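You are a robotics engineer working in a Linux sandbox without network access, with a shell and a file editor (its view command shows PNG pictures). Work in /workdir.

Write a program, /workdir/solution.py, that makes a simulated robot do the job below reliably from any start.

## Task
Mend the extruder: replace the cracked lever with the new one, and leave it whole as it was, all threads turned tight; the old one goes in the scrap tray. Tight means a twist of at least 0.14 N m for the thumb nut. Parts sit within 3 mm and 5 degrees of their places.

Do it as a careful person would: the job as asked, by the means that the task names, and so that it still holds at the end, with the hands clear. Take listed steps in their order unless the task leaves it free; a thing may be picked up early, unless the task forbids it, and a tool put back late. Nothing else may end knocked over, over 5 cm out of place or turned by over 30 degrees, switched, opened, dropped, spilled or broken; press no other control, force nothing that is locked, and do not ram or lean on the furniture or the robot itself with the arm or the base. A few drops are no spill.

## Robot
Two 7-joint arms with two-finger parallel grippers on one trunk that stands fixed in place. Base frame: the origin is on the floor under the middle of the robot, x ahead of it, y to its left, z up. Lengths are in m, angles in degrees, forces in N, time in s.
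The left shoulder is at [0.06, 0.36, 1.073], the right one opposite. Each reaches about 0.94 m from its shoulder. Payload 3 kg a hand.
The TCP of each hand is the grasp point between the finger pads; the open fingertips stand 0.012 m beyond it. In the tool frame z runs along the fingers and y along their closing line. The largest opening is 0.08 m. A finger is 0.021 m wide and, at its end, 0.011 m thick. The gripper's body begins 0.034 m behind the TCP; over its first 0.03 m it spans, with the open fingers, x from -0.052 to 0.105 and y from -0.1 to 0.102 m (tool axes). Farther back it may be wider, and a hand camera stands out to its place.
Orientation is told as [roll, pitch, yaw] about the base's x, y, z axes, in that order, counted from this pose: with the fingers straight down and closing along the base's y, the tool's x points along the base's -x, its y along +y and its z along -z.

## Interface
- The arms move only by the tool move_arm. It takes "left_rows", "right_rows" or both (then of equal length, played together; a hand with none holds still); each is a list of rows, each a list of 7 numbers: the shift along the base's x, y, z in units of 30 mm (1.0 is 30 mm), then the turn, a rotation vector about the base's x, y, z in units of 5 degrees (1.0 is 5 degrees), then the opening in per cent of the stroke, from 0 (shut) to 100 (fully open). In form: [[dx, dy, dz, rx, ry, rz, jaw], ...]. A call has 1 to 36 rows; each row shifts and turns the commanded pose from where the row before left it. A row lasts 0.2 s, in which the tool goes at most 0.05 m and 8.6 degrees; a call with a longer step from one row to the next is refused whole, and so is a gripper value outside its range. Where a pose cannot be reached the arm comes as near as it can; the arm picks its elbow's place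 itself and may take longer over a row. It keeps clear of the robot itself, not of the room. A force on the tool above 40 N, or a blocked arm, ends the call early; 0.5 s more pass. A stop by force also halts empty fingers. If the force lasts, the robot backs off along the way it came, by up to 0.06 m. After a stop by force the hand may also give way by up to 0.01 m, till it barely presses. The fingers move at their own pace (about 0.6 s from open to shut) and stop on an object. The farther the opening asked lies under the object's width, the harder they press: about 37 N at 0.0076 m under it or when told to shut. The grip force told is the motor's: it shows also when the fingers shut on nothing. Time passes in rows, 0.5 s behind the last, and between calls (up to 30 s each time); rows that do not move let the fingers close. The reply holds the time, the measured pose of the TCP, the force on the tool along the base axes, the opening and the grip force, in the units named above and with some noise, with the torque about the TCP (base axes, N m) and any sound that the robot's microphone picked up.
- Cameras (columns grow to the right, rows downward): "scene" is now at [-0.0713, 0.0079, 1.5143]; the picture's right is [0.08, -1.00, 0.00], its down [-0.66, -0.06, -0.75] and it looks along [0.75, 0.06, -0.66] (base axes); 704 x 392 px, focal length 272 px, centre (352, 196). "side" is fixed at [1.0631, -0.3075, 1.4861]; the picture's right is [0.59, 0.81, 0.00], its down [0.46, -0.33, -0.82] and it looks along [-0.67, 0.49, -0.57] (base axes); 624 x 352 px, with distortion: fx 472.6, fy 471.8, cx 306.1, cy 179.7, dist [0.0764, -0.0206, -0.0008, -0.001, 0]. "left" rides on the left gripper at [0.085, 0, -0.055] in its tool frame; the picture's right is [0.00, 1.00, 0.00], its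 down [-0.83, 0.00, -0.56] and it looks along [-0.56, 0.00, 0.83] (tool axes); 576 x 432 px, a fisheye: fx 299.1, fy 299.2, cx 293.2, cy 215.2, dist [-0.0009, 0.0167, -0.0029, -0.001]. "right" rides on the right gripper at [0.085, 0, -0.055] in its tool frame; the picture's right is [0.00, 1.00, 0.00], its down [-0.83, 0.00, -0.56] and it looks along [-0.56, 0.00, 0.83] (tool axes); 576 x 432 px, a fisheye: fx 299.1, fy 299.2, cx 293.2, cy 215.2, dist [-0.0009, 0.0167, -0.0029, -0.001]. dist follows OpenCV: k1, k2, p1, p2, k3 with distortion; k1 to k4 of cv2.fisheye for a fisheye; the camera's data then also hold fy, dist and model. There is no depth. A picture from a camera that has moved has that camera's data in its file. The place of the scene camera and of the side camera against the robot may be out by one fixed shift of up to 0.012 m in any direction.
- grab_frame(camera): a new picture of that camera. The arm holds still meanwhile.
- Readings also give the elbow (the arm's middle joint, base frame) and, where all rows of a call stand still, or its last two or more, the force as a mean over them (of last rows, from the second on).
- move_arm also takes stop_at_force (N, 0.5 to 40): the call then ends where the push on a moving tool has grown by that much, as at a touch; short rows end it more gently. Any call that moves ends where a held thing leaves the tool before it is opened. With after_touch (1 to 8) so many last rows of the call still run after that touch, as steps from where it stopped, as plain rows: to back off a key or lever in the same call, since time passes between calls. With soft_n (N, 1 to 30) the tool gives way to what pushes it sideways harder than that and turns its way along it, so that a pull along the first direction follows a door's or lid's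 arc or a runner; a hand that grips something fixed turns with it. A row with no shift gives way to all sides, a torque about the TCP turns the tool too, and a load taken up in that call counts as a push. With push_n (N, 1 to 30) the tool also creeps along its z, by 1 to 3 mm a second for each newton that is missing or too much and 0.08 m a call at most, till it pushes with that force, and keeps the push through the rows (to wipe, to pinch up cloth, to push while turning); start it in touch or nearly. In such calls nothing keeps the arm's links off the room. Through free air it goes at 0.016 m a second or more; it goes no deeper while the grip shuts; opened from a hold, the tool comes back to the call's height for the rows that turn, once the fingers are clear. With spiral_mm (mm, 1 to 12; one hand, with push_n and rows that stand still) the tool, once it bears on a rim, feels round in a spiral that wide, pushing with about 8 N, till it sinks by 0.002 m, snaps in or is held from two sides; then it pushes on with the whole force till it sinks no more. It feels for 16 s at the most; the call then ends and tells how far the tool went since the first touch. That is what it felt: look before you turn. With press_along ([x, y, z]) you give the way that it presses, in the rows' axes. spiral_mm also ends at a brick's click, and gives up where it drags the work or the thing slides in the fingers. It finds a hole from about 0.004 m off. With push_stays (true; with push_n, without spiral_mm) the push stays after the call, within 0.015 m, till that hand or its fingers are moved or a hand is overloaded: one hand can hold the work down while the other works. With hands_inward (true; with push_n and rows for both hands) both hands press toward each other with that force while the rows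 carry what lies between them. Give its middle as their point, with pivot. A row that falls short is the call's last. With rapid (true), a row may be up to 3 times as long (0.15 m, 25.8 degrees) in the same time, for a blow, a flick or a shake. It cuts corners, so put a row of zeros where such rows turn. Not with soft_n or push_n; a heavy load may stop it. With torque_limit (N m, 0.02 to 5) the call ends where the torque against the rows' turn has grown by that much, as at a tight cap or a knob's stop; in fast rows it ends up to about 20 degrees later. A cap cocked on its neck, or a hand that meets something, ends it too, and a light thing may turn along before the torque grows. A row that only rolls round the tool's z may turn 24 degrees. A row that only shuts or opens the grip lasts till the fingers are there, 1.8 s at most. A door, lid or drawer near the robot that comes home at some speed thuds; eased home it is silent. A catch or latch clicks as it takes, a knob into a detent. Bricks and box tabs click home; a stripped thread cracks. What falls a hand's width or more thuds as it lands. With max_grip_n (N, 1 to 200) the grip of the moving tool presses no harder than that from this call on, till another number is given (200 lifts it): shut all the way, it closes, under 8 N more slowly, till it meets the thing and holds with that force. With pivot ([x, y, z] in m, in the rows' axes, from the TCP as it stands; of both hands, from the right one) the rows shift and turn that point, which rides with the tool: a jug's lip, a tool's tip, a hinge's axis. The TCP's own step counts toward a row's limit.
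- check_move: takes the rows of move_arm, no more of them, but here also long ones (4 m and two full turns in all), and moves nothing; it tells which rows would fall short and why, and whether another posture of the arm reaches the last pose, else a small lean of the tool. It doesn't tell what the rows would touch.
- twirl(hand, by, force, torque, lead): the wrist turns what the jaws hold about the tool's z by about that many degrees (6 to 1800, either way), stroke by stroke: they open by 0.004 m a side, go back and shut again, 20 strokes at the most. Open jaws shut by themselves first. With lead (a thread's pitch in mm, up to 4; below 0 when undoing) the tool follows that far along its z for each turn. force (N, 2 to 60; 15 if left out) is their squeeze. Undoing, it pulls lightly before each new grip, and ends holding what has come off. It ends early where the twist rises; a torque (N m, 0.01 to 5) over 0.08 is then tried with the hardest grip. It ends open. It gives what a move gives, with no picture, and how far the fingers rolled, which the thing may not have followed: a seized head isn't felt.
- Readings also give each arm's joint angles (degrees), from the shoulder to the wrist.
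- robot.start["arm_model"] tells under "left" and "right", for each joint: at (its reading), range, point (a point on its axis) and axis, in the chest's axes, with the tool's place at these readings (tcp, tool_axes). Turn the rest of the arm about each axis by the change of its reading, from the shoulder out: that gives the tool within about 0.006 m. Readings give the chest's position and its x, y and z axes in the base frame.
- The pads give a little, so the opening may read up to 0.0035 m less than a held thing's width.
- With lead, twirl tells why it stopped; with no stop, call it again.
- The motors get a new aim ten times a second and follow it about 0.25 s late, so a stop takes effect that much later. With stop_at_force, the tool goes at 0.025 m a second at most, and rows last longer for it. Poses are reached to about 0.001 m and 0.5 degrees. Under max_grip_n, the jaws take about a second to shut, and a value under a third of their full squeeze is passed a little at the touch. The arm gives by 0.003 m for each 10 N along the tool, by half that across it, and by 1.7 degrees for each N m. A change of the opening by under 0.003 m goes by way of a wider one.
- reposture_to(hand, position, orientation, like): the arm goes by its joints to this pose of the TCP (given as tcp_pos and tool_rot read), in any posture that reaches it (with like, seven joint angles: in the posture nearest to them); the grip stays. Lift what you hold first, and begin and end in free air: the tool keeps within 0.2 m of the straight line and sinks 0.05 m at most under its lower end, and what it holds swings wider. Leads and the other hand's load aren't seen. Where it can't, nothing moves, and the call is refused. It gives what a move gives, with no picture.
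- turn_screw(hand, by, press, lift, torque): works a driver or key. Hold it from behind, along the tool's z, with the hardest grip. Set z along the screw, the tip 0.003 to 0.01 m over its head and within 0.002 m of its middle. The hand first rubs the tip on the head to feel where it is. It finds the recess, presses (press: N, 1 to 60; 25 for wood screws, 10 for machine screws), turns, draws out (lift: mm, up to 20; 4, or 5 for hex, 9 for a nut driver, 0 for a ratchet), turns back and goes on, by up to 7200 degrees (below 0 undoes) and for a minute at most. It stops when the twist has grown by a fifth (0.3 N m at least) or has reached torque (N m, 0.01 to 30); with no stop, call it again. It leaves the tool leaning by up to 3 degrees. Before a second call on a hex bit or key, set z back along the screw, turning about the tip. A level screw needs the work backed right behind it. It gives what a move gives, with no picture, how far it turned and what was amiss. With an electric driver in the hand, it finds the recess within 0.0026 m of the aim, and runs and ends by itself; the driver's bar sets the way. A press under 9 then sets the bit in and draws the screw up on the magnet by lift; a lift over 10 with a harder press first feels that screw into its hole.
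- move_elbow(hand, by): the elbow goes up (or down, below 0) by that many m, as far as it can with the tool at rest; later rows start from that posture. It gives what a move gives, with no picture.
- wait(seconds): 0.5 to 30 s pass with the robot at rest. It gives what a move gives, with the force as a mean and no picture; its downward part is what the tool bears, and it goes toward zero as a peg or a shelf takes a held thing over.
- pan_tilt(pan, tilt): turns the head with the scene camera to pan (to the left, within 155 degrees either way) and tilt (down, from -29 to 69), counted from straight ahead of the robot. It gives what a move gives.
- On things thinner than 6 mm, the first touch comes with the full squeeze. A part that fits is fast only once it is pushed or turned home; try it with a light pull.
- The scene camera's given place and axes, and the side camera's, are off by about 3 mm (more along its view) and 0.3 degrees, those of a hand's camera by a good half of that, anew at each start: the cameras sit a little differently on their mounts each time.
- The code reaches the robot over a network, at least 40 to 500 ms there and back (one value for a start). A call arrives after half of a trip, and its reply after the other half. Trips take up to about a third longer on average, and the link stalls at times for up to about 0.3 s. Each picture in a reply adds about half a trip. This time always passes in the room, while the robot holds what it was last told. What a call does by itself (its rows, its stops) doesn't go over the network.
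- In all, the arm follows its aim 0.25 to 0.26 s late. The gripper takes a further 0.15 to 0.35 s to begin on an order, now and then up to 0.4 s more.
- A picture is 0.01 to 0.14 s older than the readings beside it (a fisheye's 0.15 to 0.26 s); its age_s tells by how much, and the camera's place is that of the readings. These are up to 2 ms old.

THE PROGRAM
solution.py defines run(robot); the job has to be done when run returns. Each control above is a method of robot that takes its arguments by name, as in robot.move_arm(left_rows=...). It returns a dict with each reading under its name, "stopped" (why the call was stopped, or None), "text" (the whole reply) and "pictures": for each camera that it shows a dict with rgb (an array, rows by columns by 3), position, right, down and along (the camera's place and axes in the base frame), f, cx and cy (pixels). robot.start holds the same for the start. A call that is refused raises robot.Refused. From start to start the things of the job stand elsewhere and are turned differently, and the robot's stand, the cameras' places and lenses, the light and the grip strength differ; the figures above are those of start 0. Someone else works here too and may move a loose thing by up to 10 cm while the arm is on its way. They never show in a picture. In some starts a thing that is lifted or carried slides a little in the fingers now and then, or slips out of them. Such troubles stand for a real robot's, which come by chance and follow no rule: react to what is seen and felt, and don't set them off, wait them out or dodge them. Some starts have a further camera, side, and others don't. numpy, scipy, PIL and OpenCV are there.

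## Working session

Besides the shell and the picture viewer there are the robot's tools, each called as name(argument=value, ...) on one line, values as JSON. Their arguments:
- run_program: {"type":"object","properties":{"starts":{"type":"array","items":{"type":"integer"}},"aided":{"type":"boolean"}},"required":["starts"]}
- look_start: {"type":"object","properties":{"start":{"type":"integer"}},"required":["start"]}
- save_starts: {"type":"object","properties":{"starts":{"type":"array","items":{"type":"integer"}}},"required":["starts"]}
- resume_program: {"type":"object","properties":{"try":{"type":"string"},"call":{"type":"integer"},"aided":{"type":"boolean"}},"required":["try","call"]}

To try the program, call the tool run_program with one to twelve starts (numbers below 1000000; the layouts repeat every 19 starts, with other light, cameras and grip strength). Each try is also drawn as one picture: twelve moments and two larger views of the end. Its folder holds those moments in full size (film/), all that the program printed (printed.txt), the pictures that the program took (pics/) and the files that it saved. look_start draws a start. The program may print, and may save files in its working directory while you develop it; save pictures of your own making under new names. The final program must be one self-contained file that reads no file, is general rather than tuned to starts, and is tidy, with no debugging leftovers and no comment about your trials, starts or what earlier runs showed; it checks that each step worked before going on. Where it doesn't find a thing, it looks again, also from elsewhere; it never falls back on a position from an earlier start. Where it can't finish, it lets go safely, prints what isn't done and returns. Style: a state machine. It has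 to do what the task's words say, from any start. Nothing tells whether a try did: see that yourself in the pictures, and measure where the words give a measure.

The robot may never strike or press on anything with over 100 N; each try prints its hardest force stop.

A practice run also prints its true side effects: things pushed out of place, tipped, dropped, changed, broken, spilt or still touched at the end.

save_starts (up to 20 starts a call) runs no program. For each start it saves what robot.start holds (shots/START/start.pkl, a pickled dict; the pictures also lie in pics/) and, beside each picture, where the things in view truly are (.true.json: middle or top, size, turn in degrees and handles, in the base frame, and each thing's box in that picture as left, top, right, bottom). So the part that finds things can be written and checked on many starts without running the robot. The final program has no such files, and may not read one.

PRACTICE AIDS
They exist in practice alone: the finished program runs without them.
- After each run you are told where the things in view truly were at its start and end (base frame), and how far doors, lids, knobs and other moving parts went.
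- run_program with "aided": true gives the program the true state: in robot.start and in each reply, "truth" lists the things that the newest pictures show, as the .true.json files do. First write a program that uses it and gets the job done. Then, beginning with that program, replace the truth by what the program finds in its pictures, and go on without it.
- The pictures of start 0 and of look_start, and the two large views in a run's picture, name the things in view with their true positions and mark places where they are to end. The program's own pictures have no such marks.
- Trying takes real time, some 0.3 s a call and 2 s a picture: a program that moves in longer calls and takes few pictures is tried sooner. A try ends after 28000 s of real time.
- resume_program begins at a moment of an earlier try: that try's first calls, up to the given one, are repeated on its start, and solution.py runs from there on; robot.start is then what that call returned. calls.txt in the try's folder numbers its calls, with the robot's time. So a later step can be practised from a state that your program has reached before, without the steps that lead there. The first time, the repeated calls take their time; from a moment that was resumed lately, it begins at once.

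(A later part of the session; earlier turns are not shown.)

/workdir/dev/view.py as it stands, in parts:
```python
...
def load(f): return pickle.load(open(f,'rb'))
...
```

View /workdir/pics/a.png

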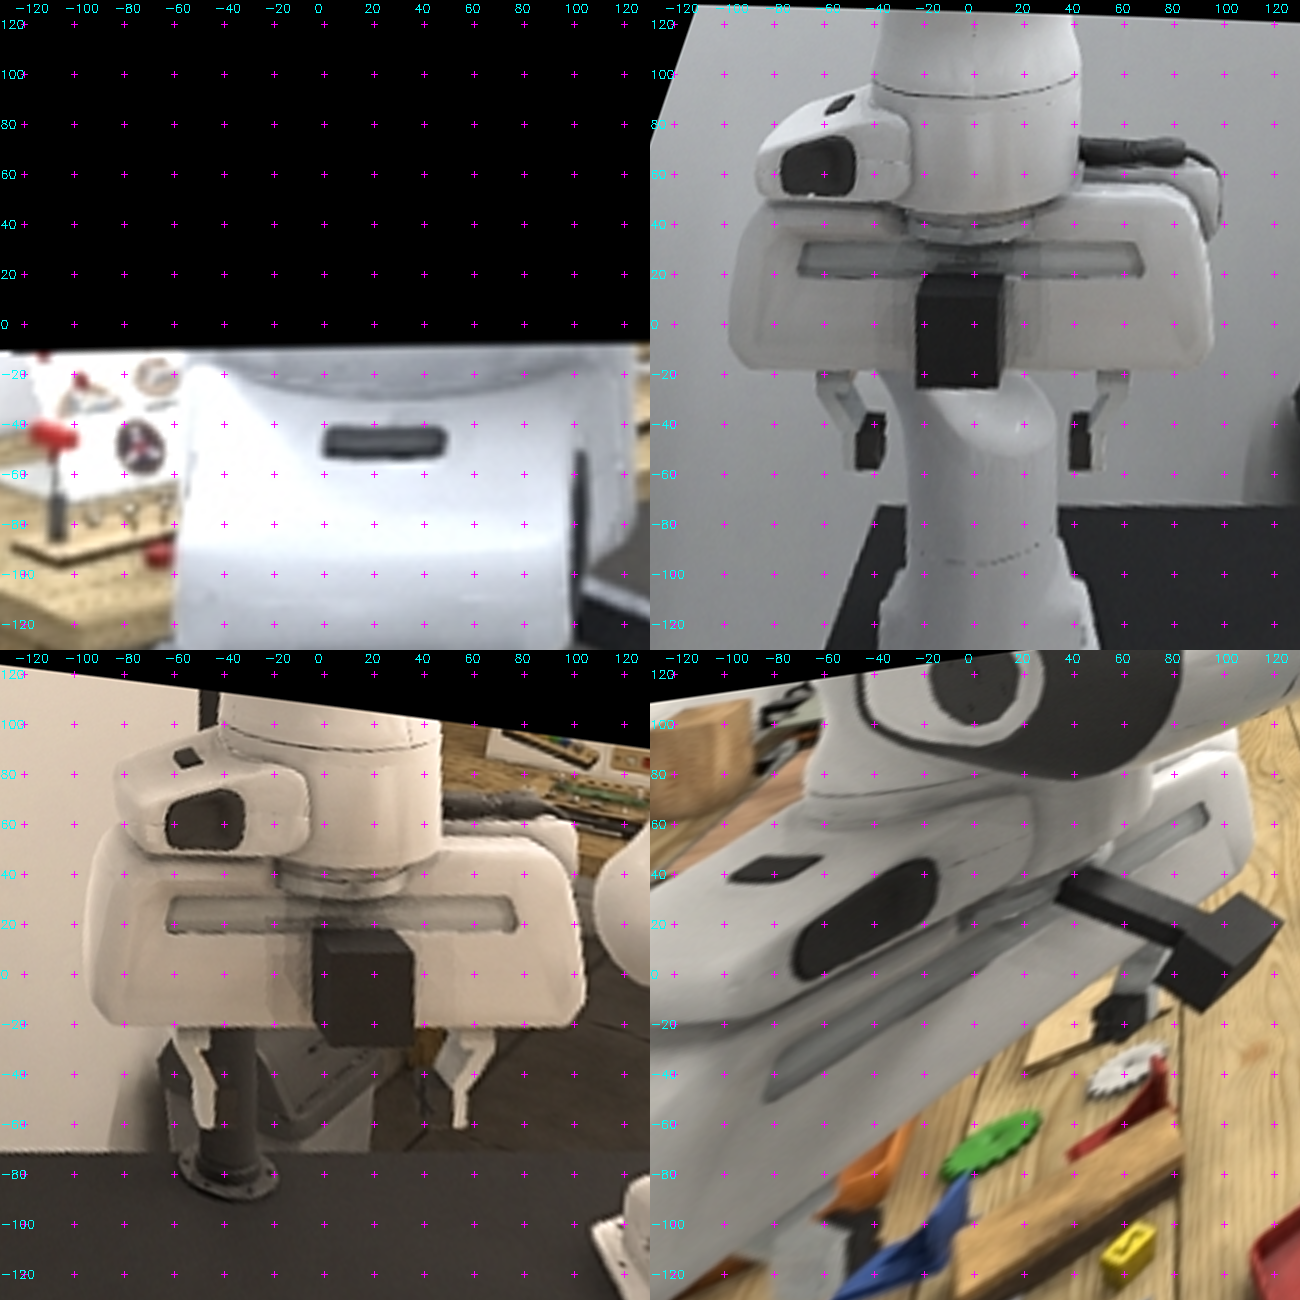

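```bash
cd /workdir; ls; ls dev; ls runs; cat dev/geo.py; cat dev/base2.py; cat dev/view.py; cat dev/lay.py
```

```text
dev
pics
runs
shots
solution.py
start0
base.py
base2.py
chroma.py
e1.py
e2.py
e3.py
e4.py
e5.py
e6.py
geo.py
lay.py
view.py
002_start2
003_start2
004_start2
005_start2
006_start0
007_start0
008_start0
import numpy as np, cv2, pickle, math
def project(pic,P):
    P=np.asarray(P,float); d=P-pic['position']
    x=d@pic['right']; y=d@pic['down']; z=d@pic['along']
    f=pic['f']; fy=pic.get('fy',f); k=pic.get('dist')
    if pic.get('model')=='fisheye':
        r=np.hypot(x,y)+1e-12; t=np.arctan2(r,z); t2=t*t
        s=t*(1+t2*(k[0]+t2*(k[1]+t2*(k[2]+t2*k[3]))))/r
        return np.stack([pic['cx']+f*x*s,pic['cy']+fy*y*s],-1)
    z=np.maximum(z,1e-6); x=x/z; y=y/z
    if k is not None:
        r2=x*x+y*y; g=1+r2*(k[0]+r2*(k[1]+r2*k[4]))
        x,y=x*g+2*k[2]*x*y+k[3]*(r2+2*x*x),y*g+k[2]*(r2+2*y*y)+2*k[3]*x*y
    return np.stack([pic['cx']+f*x,pic['cy']+fy*y],-1)
def ortho(pic,c,z,yaw=0,half=0.06,res=0.0002):
    n=int(round(2*half/res)); g=(np.arange(n)-(n-1)/2)*res
    u,v=np.meshgrid(g,-g); a=math.radians(yaw)
    P=np.stack([c[0]+u*math.cos(a)-v*math.sin(a),c[1]+u*math.sin(a)+v*math.cos(a),np.full_like(u,z)],-1)
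    uv=project(pic,P).astype(np.float32)
    return cv2.remap(pic['rgb'],uv[...,0],uv[...,1],cv2.INTER_CUBIC)
def grid(im,half,res,step=0.01):
    im=np.ascontiguousarray(im[:,:,::-1]); n=im.shape[0]
    for k in range(-int(half/step),int(half/step)+1):
        q=int(round((n-1)/2+k*step/res))
        for j in range(-int(half/step),int(half/step)+1):
            w=int(round((n-1)/2+j*step/res)); cv2.drawMarker(im,(q,w),(255,0,255),cv2.MARKER_CROSS,7,1)
        cv2.putText(im,str(round(k*step*1000)),(q-10,12),0,0.4,(255,255,0),1); cv2.putText(im,str(round(-k*step*1000)),(0,q+4),0,0.4,(255,255,0),1)
    return im
def ray(pic,uv):
    uv=np.asarray(uv,float); x=(uv[...,0]-pic['cx'])/pic['f']; y=(uv[...,1]-pic['cy'])/pic['fy']; k=pic['dist']
    r=np.hypot(x,y)+1e-12; t=r.copy()
    for _ in range(8):
        t2=t*t; t=r/(1+t2*(k[0]+t2*(k[1]+t2*(k[2]+t2*k[3]))))
    s=np.sin(t)/r
    return (x*s)[...,None]*pic['right']+(y*s)[...,None]*pic['down']+np.cos(t)[...,None]*pic['along']
import math, pickle
import numpy as np, cv2
from scipy.spatial.transform import Rotation as Rot
np.set_printoptions(precision=4,suppress=True)
R0=np.diag([-1.,1.,-1.])
SH={'right':np.array([0.06,-0.36]),'left':np.array([0.06,0.36])}
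def Rz(a): return Rot.from_euler('z',a,degrees=True).as_matrix()
def Rv(v): return Rot.from_rotvec(np.array(v,float),degrees=True).as_matrix()
def wrap(a): return (a+180)%360-180
class H:
    def __init__(s,robot,side): s.robot=robot; s.side=side; s.r=robot.start; s.jaw=100; s.n=0
    def g(s,k): return s.r[s.side+'_'+k]
    @property
    def p(s): return np.array(s.g('tcp_pos'))
    @property
    def R(s): return Rot.from_euler('xyz',s.g('tool_rot'),degrees=True).as_matrix()@R0
    def az(s,p): d=p[:2]-SH[s.side]; return math.degrees(math.atan2(d[1],d[0]))
    def att(s):
        z=s.R[:,2]; ax=np.cross([0,0,-1.],z); n=np.linalg.norm(ax)
        tilt=ax/max(n,1e-9)*math.degrees(math.atan2(n,-z[2]))
        M=Rv(-tilt)@s.R@R0; y=math.degrees(math.atan2(M[1,0],M[0,0])); j=s.g('joint angles')[6]
        est=s.az(s.p)+(j if s.side=='left' else -j)
        return est+wrap(y-est),tilt
    def rows(s,rows,**k):
        s.r=s.robot.move_arm(**{s.side+'_rows':[list(map(float,x)) for x in rows]},**k); return s.r
    def to(s,p=None,yaw=None,tilt=(0,0,0),jaw=None,step=0.04,turn=8.3,hold=0,**k):
        if jaw is not None: s.jaw=jaw
        y0,t0=s.att(); d=np.zeros(3) if p is None else np.array(p)-s.p
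        dy=0 if yaw is None else yaw-y0; dt=np.array(tilt,float)-t0
        n=max(1,math.ceil(np.linalg.norm(d)/step),math.ceil(math.hypot(dy,np.linalg.norm(dt))*1.03/turn))
        rows=[]; Rp=s.R
        for i in range(1,n+1):
            Rn=Rv(t0+dt*i/n)@Rz(y0+dy*i/n)@R0
            rows.append([*(d/n/0.03),*(Rot.from_matrix(Rn@Rp.T).as_rotvec(degrees=True)/5),s.jaw]); Rp=Rn
        rows+=[[0]*6+[s.jaw]]*hold
        while rows:
            s.rows(rows[:36],**k); rows=rows[36:]
            if s.r['stopped']: break
    def settle(s,p,yaw,tol=0.0004):
        for k in range(4):
            if k and np.linalg.norm(s.p[:2]-p[:2])<tol: break
            s.to(p,yaw,hold=1)
    def show(s,tag,*names):
        r=s.r
        print(tag,r['time_s'],s.p,s.g('tool_rot'),'F',r.get(s.side+'_mean force',s.g('wrist_force')),'T',s.g('torque'),'gap',s.g('finger_gap'),s.g('gripper_force'),'j7',s.g('joint angles')[6],(r['stopped'] or '')[:90],
          [l for l in r['text'].split('\n') if not l.startswith(('left','right_','chest','head','time_s','stopped')) or 'reach' in l],
          [(t['name'],t['centre'],t['yaw'],t['tilt']) for t in r.get('truth',[]) if t['name'] in names])
    def grab(s,tag):
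        s.r=s.robot.wait(seconds=0.5)
        r=s.robot.grab_frame(camera=s.side)
        pic=dict(r['pictures'][s.side]); pic.update(tcp=s.p,R=s.R,truth=r.get('truth'),gap=s.g('finger_gap'),joints=s.g('joint angles'),side=s.side)
        pickle.dump(pic,open(f'g_{s.n:02d}_{tag}.pkl','wb')); s.n+=1
def thing(r,name): return [x for x in r['truth'] if x['name']==name and 'centre' in x]
Z=lambda jaw:[0,0,0,0,0,0,jaw]
roll=lambda deg,jaw,m=12:[[0,0,0,0,0,deg/m/5,jaw]]*m
dz=lambda d,jaw:[0,0,d/0.03,0,0,0,jaw]
import sys,pickle,cv2,numpy as np
def load(f): return pickle.load(open(f,'rb'))
def montage(ims,out,cols=2):
    h=max(i.shape[0] for i in ims); w=max(i.shape[1] for i in ims)
    ims=[cv2.copyMakeBorder(i,0,h-i.shape[0],0,w-i.shape[1],cv2.BORDER_CONSTANT) for i in ims]
    while len(ims)%cols: ims.append(ims[0]*0)
    cv2.imwrite(out,np.vstack([np.hstack(ims[i:i+cols]) for i in range(0,len(ims),cols)]))
if __name__=='__main__':
    out=sys.argv[1]; x0,y0,x1,y1,sc,cols=map(float,sys.argv[2].split(','))
    ims=[]
    for f in sys.argv[3:]:
        im=load(f)['rgb'][:,:,::-1] if f.endswith('pkl') else cv2.imread(f)
        im=cv2.resize(im[int(y0):int(y1),int(x0):int(x1)],None,fx=sc,fy=sc,interpolation=cv2.INTER_CUBIC)
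        cv2.putText(im,f.split('/')[-1][:-4],(5,18),0,0.6,(255,0,255),2); ims.append(im)
    montage(ims,out,int(cols))
import json,glob,numpy as np,math
def things(i):
    out={}
    for f in glob.glob(f'shots/{i}/pics/*.true.json'):
        for t in json.load(open(f))['things']:
            if 'centre' in t: out[(t['name'],tuple(t['centre']))]=t
    return list(out.values())
if __name__=='__main__':
  for i in range(19):
    T=things(i); c=np.array([t for t in T if t['name']=='extruder cover'][0]['centre'][:2]); s=''
    M=np.array([[-1,-1],[1,-1]])/2**.5
    for n in ('new lever','scrap tray'):
        for t in T:
            if t['name']==n:
                p=np.array(t['centre'][:2]); s+=f" | {n} uv {np.round(M@(p-c),3)} rel {(t['yaw']+135+180)%360-180:.0f} dL {np.hypot(*(p-[.06,.36])):.2f} dR {np.hypot(*(p-[.06,-.36])):.2f}"
    print(i,c,f"dL {np.hypot(*(c-[.06,.36])):.2f} dR {np.hypot(*(c-[.06,-.36])):.2f}",s)
```

```bash
cd /workdir; cat dev/e6.py; ls runs/008_start0; nproc; free -m; python3 -c "import cv2, scipy, numpy; print(cv2.__version__, scipy.__version__, numpy.__version__)"
```

```text
def run(robot):
    a=H(robot,'left')
    c=np.array([0.6664,0.0834,0])
    E=lambda u,v,z: np.array([*(c+Rz(-135)@[u,v,0])[:2],z])
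    def views(tag,yaws,z=1.015,ahead=0.02,centre=None):
        for y in yaws:
            a.to((E(0,0,z) if centre is None else np.array([*centre[:2],z]))+Rz(y)@[ahead,0,0],y,jaw=100); a.grab(f'{tag}{y}')
    def put(s,zc,yaw,*names):
        a.to([*s[:2],1.03],yaw); a.to([*s[:2],zc+0.006],yaw)
        a.to([*s[:2],zc-0.01],yaw,stop_at_force=3,step=0.003); a.show('down')
        a.jaw=45; a.rows([Z(45)]); a.show('put',*names)
    def undo(n):
        y0=a.az(n)-189; y0=45+36*round((y0-45)/36)
        a.to(n+[0,0,0.03],y0,jaw=40); a.settle(n,y0); a.grab('nutat')
        for k in range(9):
            a.rows([Z(0)]*4+[dz(0.002,0)]+roll(288,0)+[Z(0)]*2); a.show('turned','thumb nut')
            if a.r['left_mean force'][2]>-1.8:
                a.rows([dz(0.003,0),Z(0),Z(0)]); a.show('pull')
                if a.r['left_mean force'][2]>-2.5: break
                a.rows([dz(-0.003,0)])
            a.rows([dz(-0.0014,36),Z(36),Z(36),Z(36)]+roll(-288,36))
        a.jaw=0; a.to(a.p+[0,0,0.02]); a.grab('nutheld')
    views('closed',(70,0,-70,-135,-200))
    a.to(E(0,0,1.03),-135,tilt=Rz(-135)@[25,0,0]); a.grab('closedtiltA')
    a.to(E(0,0,1.03),-135,tilt=Rz(-135)@[-25,0,0]); a.grab('closedtiltB')
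    a.to(E(0,0,1.03),-135,tilt=Rz(-135)@[0,20,0]); a.grab('closedtiltC')
    a.to(E(0,0,1.10),-135); a.grab('closedhigh')
    spots=[E(-0.12,-0.045,0),E(-0.12,0.02,0)]; studs=[E(-0.03,-0.016,0.987),E(0.03,-0.016,0.987)]
    for n,s in zip(studs,spots):
        undo(n); put(s,0.913,-135,'thumb nut'); a.grab('nutput'); a.to([*s[:2],0.945],-135); a.grab('nuttable'); a.to([*s[:2],1.03],-135)
    views('nonuts',(-135,-45,45))
    a.to(E(0,0.016,1.02),45,jaw=35); a.settle(E(0,0.016,0.987),45)
    a.jaw=0; a.rows([Z(0)]); a.show('rib','extruder cover'); a.grab('ribheld'); rib=a.p
    a.to(a.p+[0,0,0.03],step=0.005,stop_at_force=15); a.show('lift','extruder cover'); a.grab('coverlift')
    if a.r['stopped']: return
    cs=E(-0.19,0.0,0); put(cs,0.920,45,'extruder cover'); csp=a.p; a.grab('coverput'); a.to([*cs[:2],0.96],45,jaw=100); a.grab('covertable'); a.to([*cs[:2],1.03],45)
    views('open',(-135,-45,45),1.0)
    g=E(0.038,0.0145,0.968)
    a.to(g+[0,0,0.03],45,jaw=25); a.settle(g+[0,0,0.012],45); a.to(g,45,stop_at_force=5); a.show('atlever'); a.grab('atlever')
    a.jaw=0; a.rows([Z(0)]); a.show('grip','cracked lever'); a.grab('oldheld'); g=a.p
    for k in range(4):
        a.to(a.p+[0,0,0.005],45,step=0.002,stop_at_force=10,hold=2); a.show('lift','cracked lever')
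    a.grab('oldlift'); a.to(a.p+[0,0,0.03],45)
    tray=np.array([0.617,-0.061,0])+Rz(-132)@[0.02,0,0]
    put(tray,0.918,48,'cracked lever'); a.to([*tray[:2],1.03],48); a.grab('tray')
    views('empty',(-135,-45,45),1.0)
    lv=np.array([0.526,-0.016,0]); ly=-168
    piv=lv+Rz(ly)@[-0.0385,0.0025,0]; gl=piv+Rz(ly)@[0.059,0,0]
    a.to([*gl[:2],1.03],12); views('new',(-60,60,12),0.96,0.03,lv)
    a.to([*gl[:2],0.94],12,jaw=30); a.grab('newover'); a.settle(np.array([*gl[:2],0.914]),12); a.grab('newat')
    a.jaw=0; a.rows([Z(0)]); a.show('grip','new lever'); a.to([*gl[:2],0.93],12); a.grab('newheld'); a.to([*gl[:2],1.02],12)
    a.to(g+[0,0,0.05],45); a.to(g+[0,0,0.022],45); a.settle(g+[0,0,0.016],45); a.show('hover','new lever'); a.grab('newhover')
    for z in (0.013,0.011,0.009,0.006,0.003,0.0):
        a.to(g+[0,0,z],45,step=0.001,stop_at_force=4,hold=2); a.show('in','new lever')
    a.grab('newin'); a.jaw=25; a.rows([Z(25)]); a.to(g+[0,0,0.04],45); a.show('out','new lever'); a.grab('newdone')
    a.to([*cs[:2],1.03],45,jaw=35); a.to(csp+[0,0,0.02],45); a.settle(csp,45); a.jaw=0; a.rows([Z(0)]); a.show('grip','extruder cover')
    a.to([*cs[:2],1.03],45); a.to(rib+[0,0,0.04],45); a.to(rib+[0,0,0.02],45); a.settle(rib+[0,0,0.014],45); a.grab('coverhover')
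    for z in (0.011,0.008,0.005,0.002,-0.002):
        a.to(rib+[0,0,z],45,step=0.001,stop_at_force=4,hold=2); a.show('in','extruder cover')
    a.jaw=35; a.rows([Z(35)]); a.to(rib+[0,0,0.04],45); a.show('out','extruder cover'); a.grab('coverdone')
calls.txt
film
film.png
g_00_closed70.pkl
g_01_closed0.pkl
g_02_closed-70.pkl
g_03_closed-135.pkl
g_04_closed-200.pkl
g_05_closedtiltA.pkl
g_06_closedtiltB.pkl
g_07_closedtiltC.pkl
g_08_closedhigh.pkl
g_09_nutat.pkl
g_10_nutheld.pkl
g_11_nutput.pkl
g_12_nuttable.pkl
g_13_nutat.pkl
g_14_nutheld.pkl
g_15_nutput.pkl
g_16_nuttable.pkl
g_17_nonuts-135.pkl
g_18_nonuts-45.pkl
g_19_nonuts45.pkl
g_20_ribheld.pkl
g_21_coverlift.pkl
g_22_coverput.pkl
g_23_covertable.pkl
g_24_open-135.pkl
g_25_open-45.pkl
g_26_open45.pkl
g_27_atlever.pkl
g_28_oldheld.pkl
g_29_oldlift.pkl
g_30_tray.pkl
g_31_empty-135.pkl
g_32_empty-45.pkl
g_33_empty45.pkl
g_34_new-60.pkl
g_35_new60.pkl
g_36_new12.pkl
g_37_newover.pkl
g_38_newat.pkl
g_39_newheld.pkl
g_40_newhover.pkl
g_41_newin.pkl
g_42_newdone.pkl
g_43_coverhover.pkl
g_44_coverdone.pkl
pics
printed.txt
solution.py
2
               total        used        free      shared  buff/cache   available
Mem:            3987         289        3716          13         197        3697
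Swap:              0           0           0
4.12.0 1.16.1 2.3.5
```

```bash
cd /workdir; mkdir -p v; python3 dev/view.py v/a.png 0,0,576,432,1,3 runs/008_start0/g_0{0,3,5,8,9}_*.pkl runs/008_start0/g_{10,12,19,20}_*.pkl; python3 dev/view.py v/b.png 0,0,576,432,1,3 runs/008_start0/g_{21,23,24,26,27,29,31,34,43}_*.pkl
```

```text
(no output)
```

View /workdir/v/a.png

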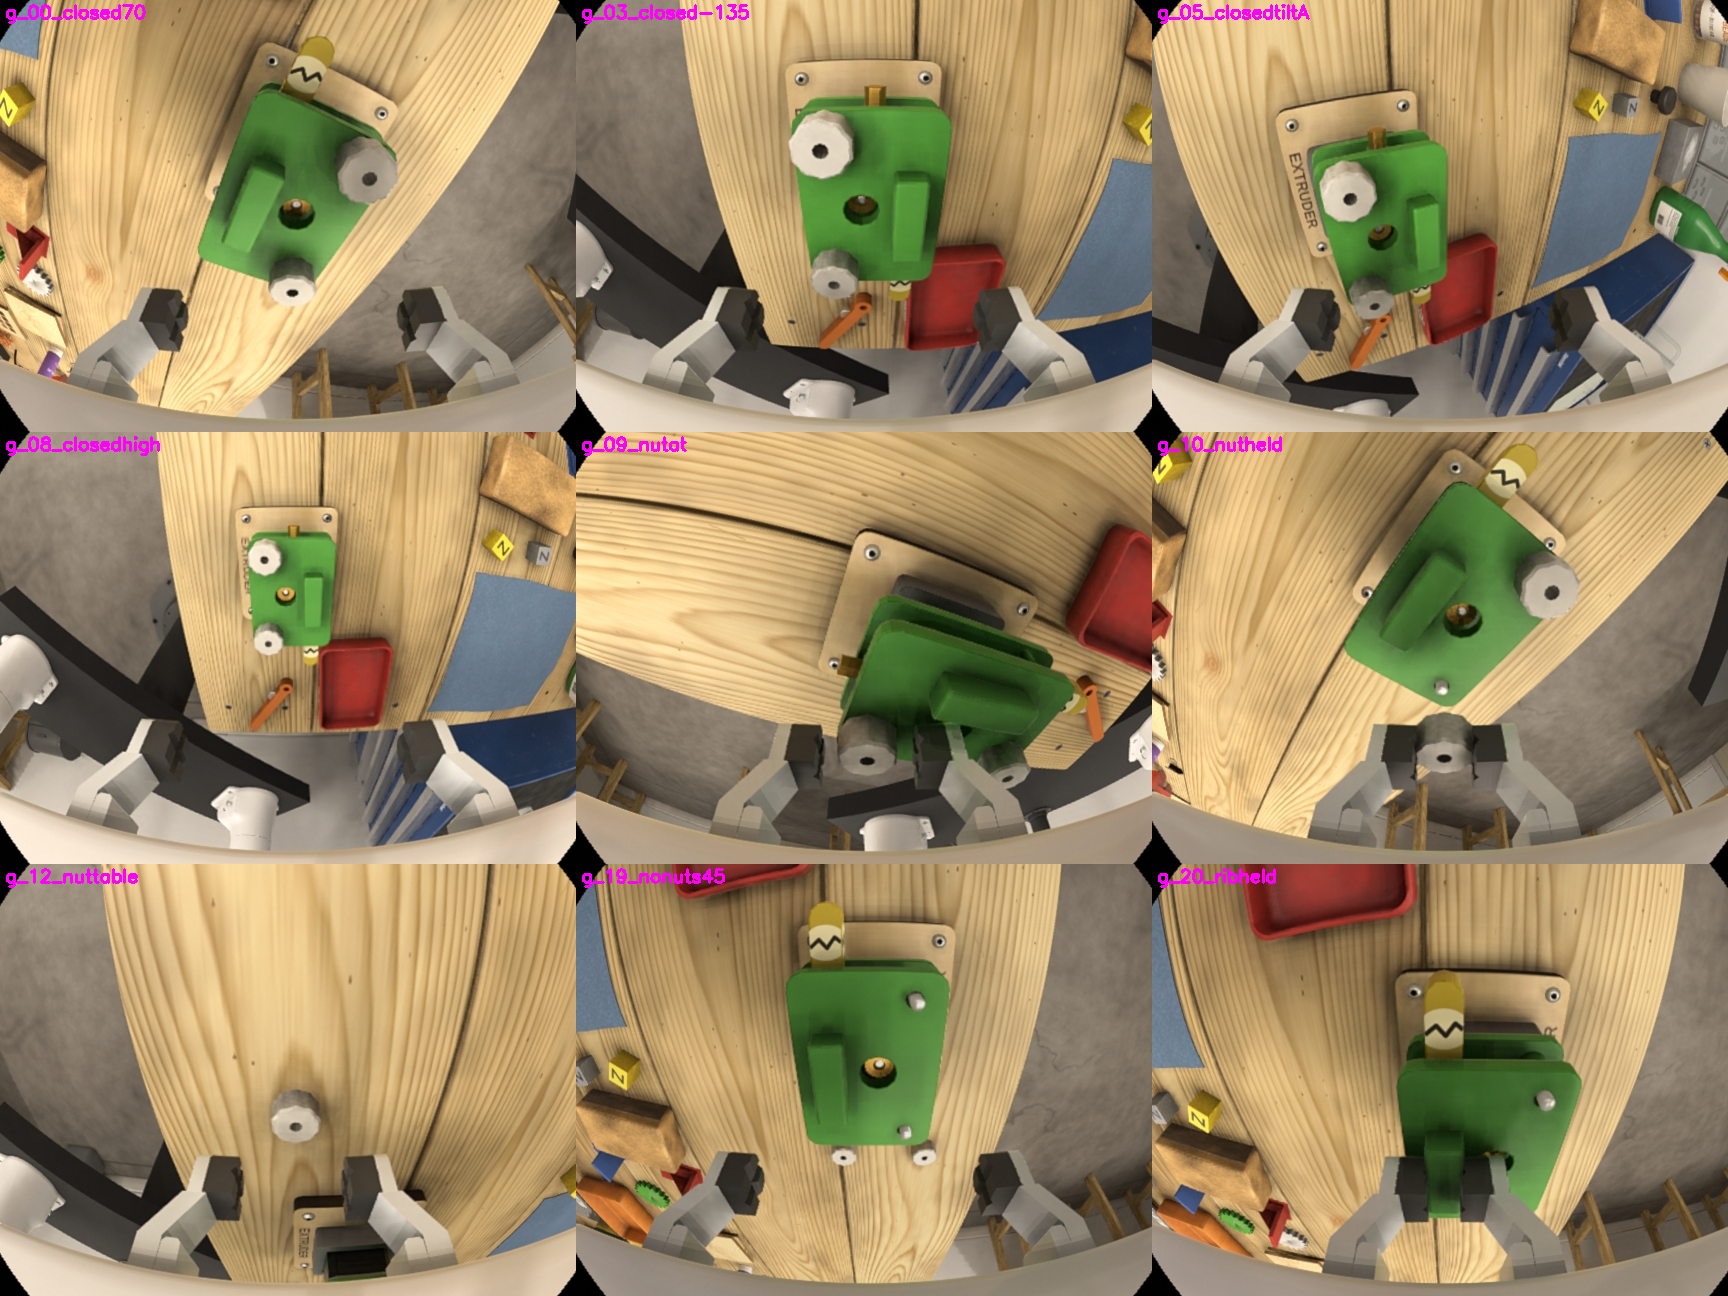

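View /workdir/v/b.png

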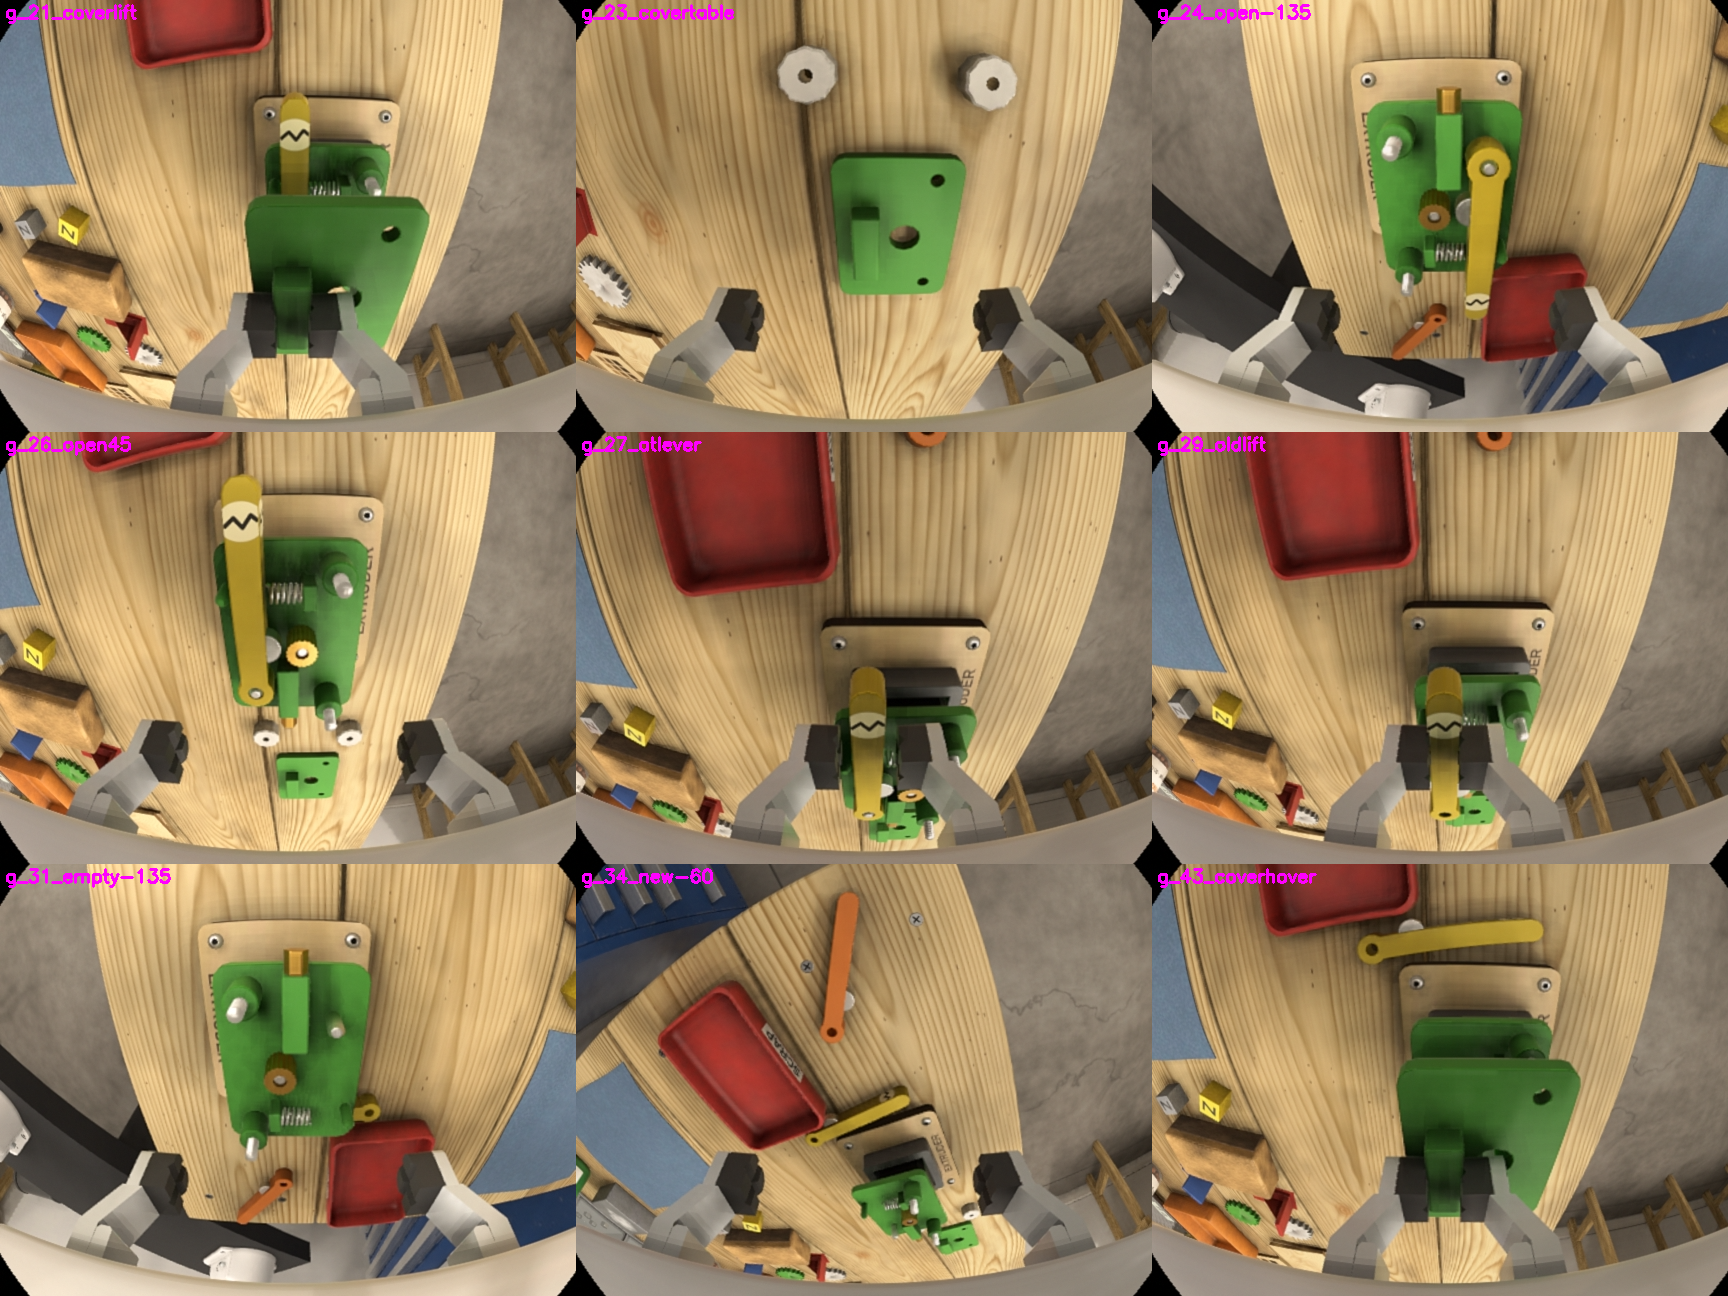

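View /workdir/start0/pics/000_scene.png

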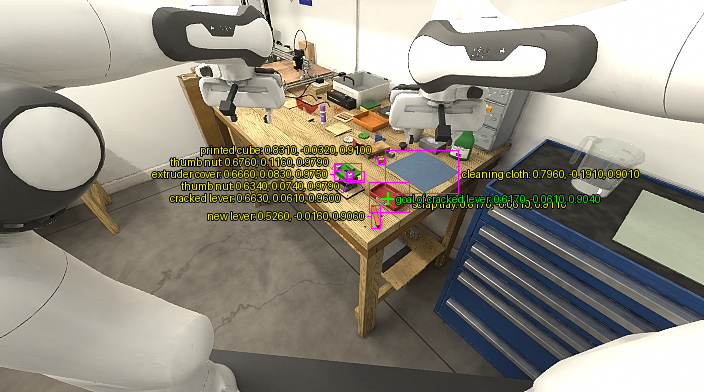

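```bash
cd /workdir; python3 dev/view.py v/a.png 190,50,400,330,4,2 runs/008_start0/g_03_*.pkl runs/008_start0/g_31_*.pkl; cat shots/0/pics/000_left.true.json | python3 -c "
import json,sys
d=json.load(sys.stdin)
for t in d['things']: print(t)"; python3 -c "
import pickle
p=pickle.load(open('/workdir/runs/008_start0/g_24_open-135.pkl','rb'))
for k,v in p.items():
    if k=='truth':
        for t in v: print(t)
    elif k!='rgb': print(k,v)
"
```

```text
{'name': 'new lever', 'centre': [0.526, -0.016, 0.906], 'size': [0.091, 0.019, 0.012], 'yaw': -168.0, 'tilt': 0, 'foot_top_z': [0.9, 0.912], 'box': [18, 56, 72, 134]}
{'name': 'extruder cover', 'centre': [0.666, 0.083, 0.975], 'size': [0.08, 0.056, 0.017], 'yaw': -135.0, 'tilt': 0, 'foot_top_z': [0.967, 0.984], 'box': [69, 168, 130, 234]}
{'name': 'thumb nut', 'centre': [0.676, 0.116, 0.979], 'size': [0.021, 0.02, 0.012], 'yaw': -135.0, 'tilt': 0, 'foot_top_z': [0.973, 0.985], 'box': [107, 204, 126, 224]}
{'name': 'thumb nut', 'centre': [0.634, 0.074, 0.979], 'size': [0.021, 0.02, 0.012], 'yaw': -135.0, 'tilt': 0, 'foot_top_z': [0.973, 0.985], 'box': [71, 174, 90, 195]}
{'name': 'cracked lever', 'centre': [0.663, 0.061, 0.96], 'size': [0.091, 0.019, 0.012], 'yaw': -135.0, 'tilt': 0, 'foot_top_z': [0.954, 0.966], 'box': [59, 172, 103, 206]}
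{'name': 'scrap tray', 'top': [0.617, -0.061, 0.904], 'size': [0.114, 0.069], 'yaw': -132.0}
{'name': 'scrap tray', 'centre': [0.617, -0.061, 0.911], 'size': [0.12, 0.075, 0.022], 'yaw': -132.0, 'tilt': 0, 'foot_top_z': [0.9, 0.922], 'box': [7, 107, 80, 199]}
{'name': 'cleaning cloth', 'centre': [0.796, -0.191, 0.901], 'corners': [[0.934, -0.192, 0.902], [0.799, -0.047, 0.901], [0.655, -0.182, 0.901], [0.791, -0.327, 0.901]], 'top_z': 0.902, 'box': [1, 174, 89, 293]}
{'name': 'printed cube', 'centre': [0.831, -0.032, 0.91], 'size': [0.02, 0.02, 0.02], 'yaw': 13.0, 'tilt': 0, 'foot_top_z': [0.9, 0.92], 'box': [87, 254, 105, 272]}
position [0.7113 0.1289 1.0562]
right [ 0.7039 -0.7103  0.0031]
down [-0.5881 -0.5804  0.5634]
along [-0.3983 -0.3983 -0.8262]
f 299.1
cx 293.2
cy 215.2
fy 299.2
dist [-0.0009  0.0167 -0.0029 -0.001 ]
model fisheye
age_s 0.238
tcp [0.651  0.069  1.0012]
R [[ 0.71079839  0.70339475  0.00121473]
 [ 0.70339363 -0.71079086 -0.0037088 ]
 [-0.00174533  0.00349065 -0.99999238]]
{'name': 'new lever', 'centre': [0.526, -0.016, 0.906], 'size': [0.091, 0.019, 0.012], 'yaw': -168.0, 'tilt': 0, 'foot_top_z': [0.9, 0.912]}
{'name': 'extruder cover', 'centre': [0.793, 0.23, 0.908], 'size': [0.08, 0.056, 0.017], 'yaw': -135.0, 'tilt': 0, 'foot_top_z': [0.9, 0.917]}
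{'name': 'drive gear', 'centre': [0.663, 0.086, 0.96], 'size': [0.012, 0.012, 0.012], 'yaw': -135.0, 'tilt': 0, 'foot_top_z': [0.954, 0.966]}
{'name': 'thumb nut', 'centre': [0.72, 0.2, 0.906], 'size': [0.021, 0.02, 0.012], 'yaw': 9.0, 'tilt': 0, 'foot_top_z': [0.9, 0.912]}
{'name': 'thumb nut', 'centre': [0.765, 0.153, 0.906], 'size': [0.021, 0.02, 0.012], 'yaw': 9.0, 'tilt': 0, 'foot_top_z': [0.9, 0.912]}
{'name': 'cracked lever', 'centre': [0.663, 0.061, 0.96], 'size': [0.091, 0.019, 0.012], 'yaw': -135.0, 'tilt': 0, 'foot_top_z': [0.954, 0.966]}
{'name': 'scrap tray', 'top': [0.617, -0.061, 0.904], 'size': [0.114, 0.069], 'yaw': -132.0}
{'name': 'scrap tray', 'centre': [0.617, -0.061, 0.911], 'size': [0.12, 0.075, 0.022], 'yaw': -132.0, 'tilt': 0, 'foot_top_z': [0.9, 0.922]}
{'name': 'printed cube', 'centre': [0.831, -0.032, 0.91], 'size': [0.02, 0.02, 0.02], 'yaw': 13.0, 'tilt': 0, 'foot_top_z': [0.9, 0.92]}
{'name': 'sanding block', 'centre': [0.898, -0.007, 0.915], 'size': [0.11, 0.062, 0.03], 'yaw': -55.0, 'tilt': 0, 'foot_top_z': [0.9, 0.93]}
{'name': 'printed cube', 'centre': [0.873, -0.074, 0.91], 'size': [0.02, 0.02, 0.02], 'yaw': 50.0, 'tilt': 0, 'foot_top_z': [0.9, 0.92]}
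{'name': 'printed bracket', 'centre': [0.937, 0.06, 0.92], 'size': [0.058, 0.038, 0.04], 'yaw': -61.0, 'tilt': 0, 'foot_top_z': [0.9, 0.94]}
{'name': 'cleaning cloth', 'centre': [0.796, -0.191, 0.901], 'corners': [[0.934, -0.192, 0.902], [0.799, -0.047, 0.901], [0.655, -0.182, 0.901], [0.791, -0.327, 0.901]], 'top_z': 0.902}
{'name': 'printed gear', 'centre': [0.986, 0.11, 0.904], 'size': [0.052, 0.051, 0.008], 'yaw': -135.0, 'tilt': 0, 'foot_top_z': [0.9, 0.908]}
{'name': 'printed knob', 'centre': [0.937, -0.124, 0.913], 'size': [0.036, 0.036, 0.026], 'yaw': 87.0, 'tilt': 0, 'foot_top_z': [0.9, 0.926]}
{'name': 'printed bracket', 'centre': [0.997, -0.028, 0.92], 'size': [0.058, 0.038, 0.04], 'yaw': -24.0, 'tilt': 0, 'foot_top_z': [0.9, 0.94]}
gap 0.0802
joints [-25.9, 42.9, 66.4, 95.7, -41.6, 69.6, -85.0]
side left
```

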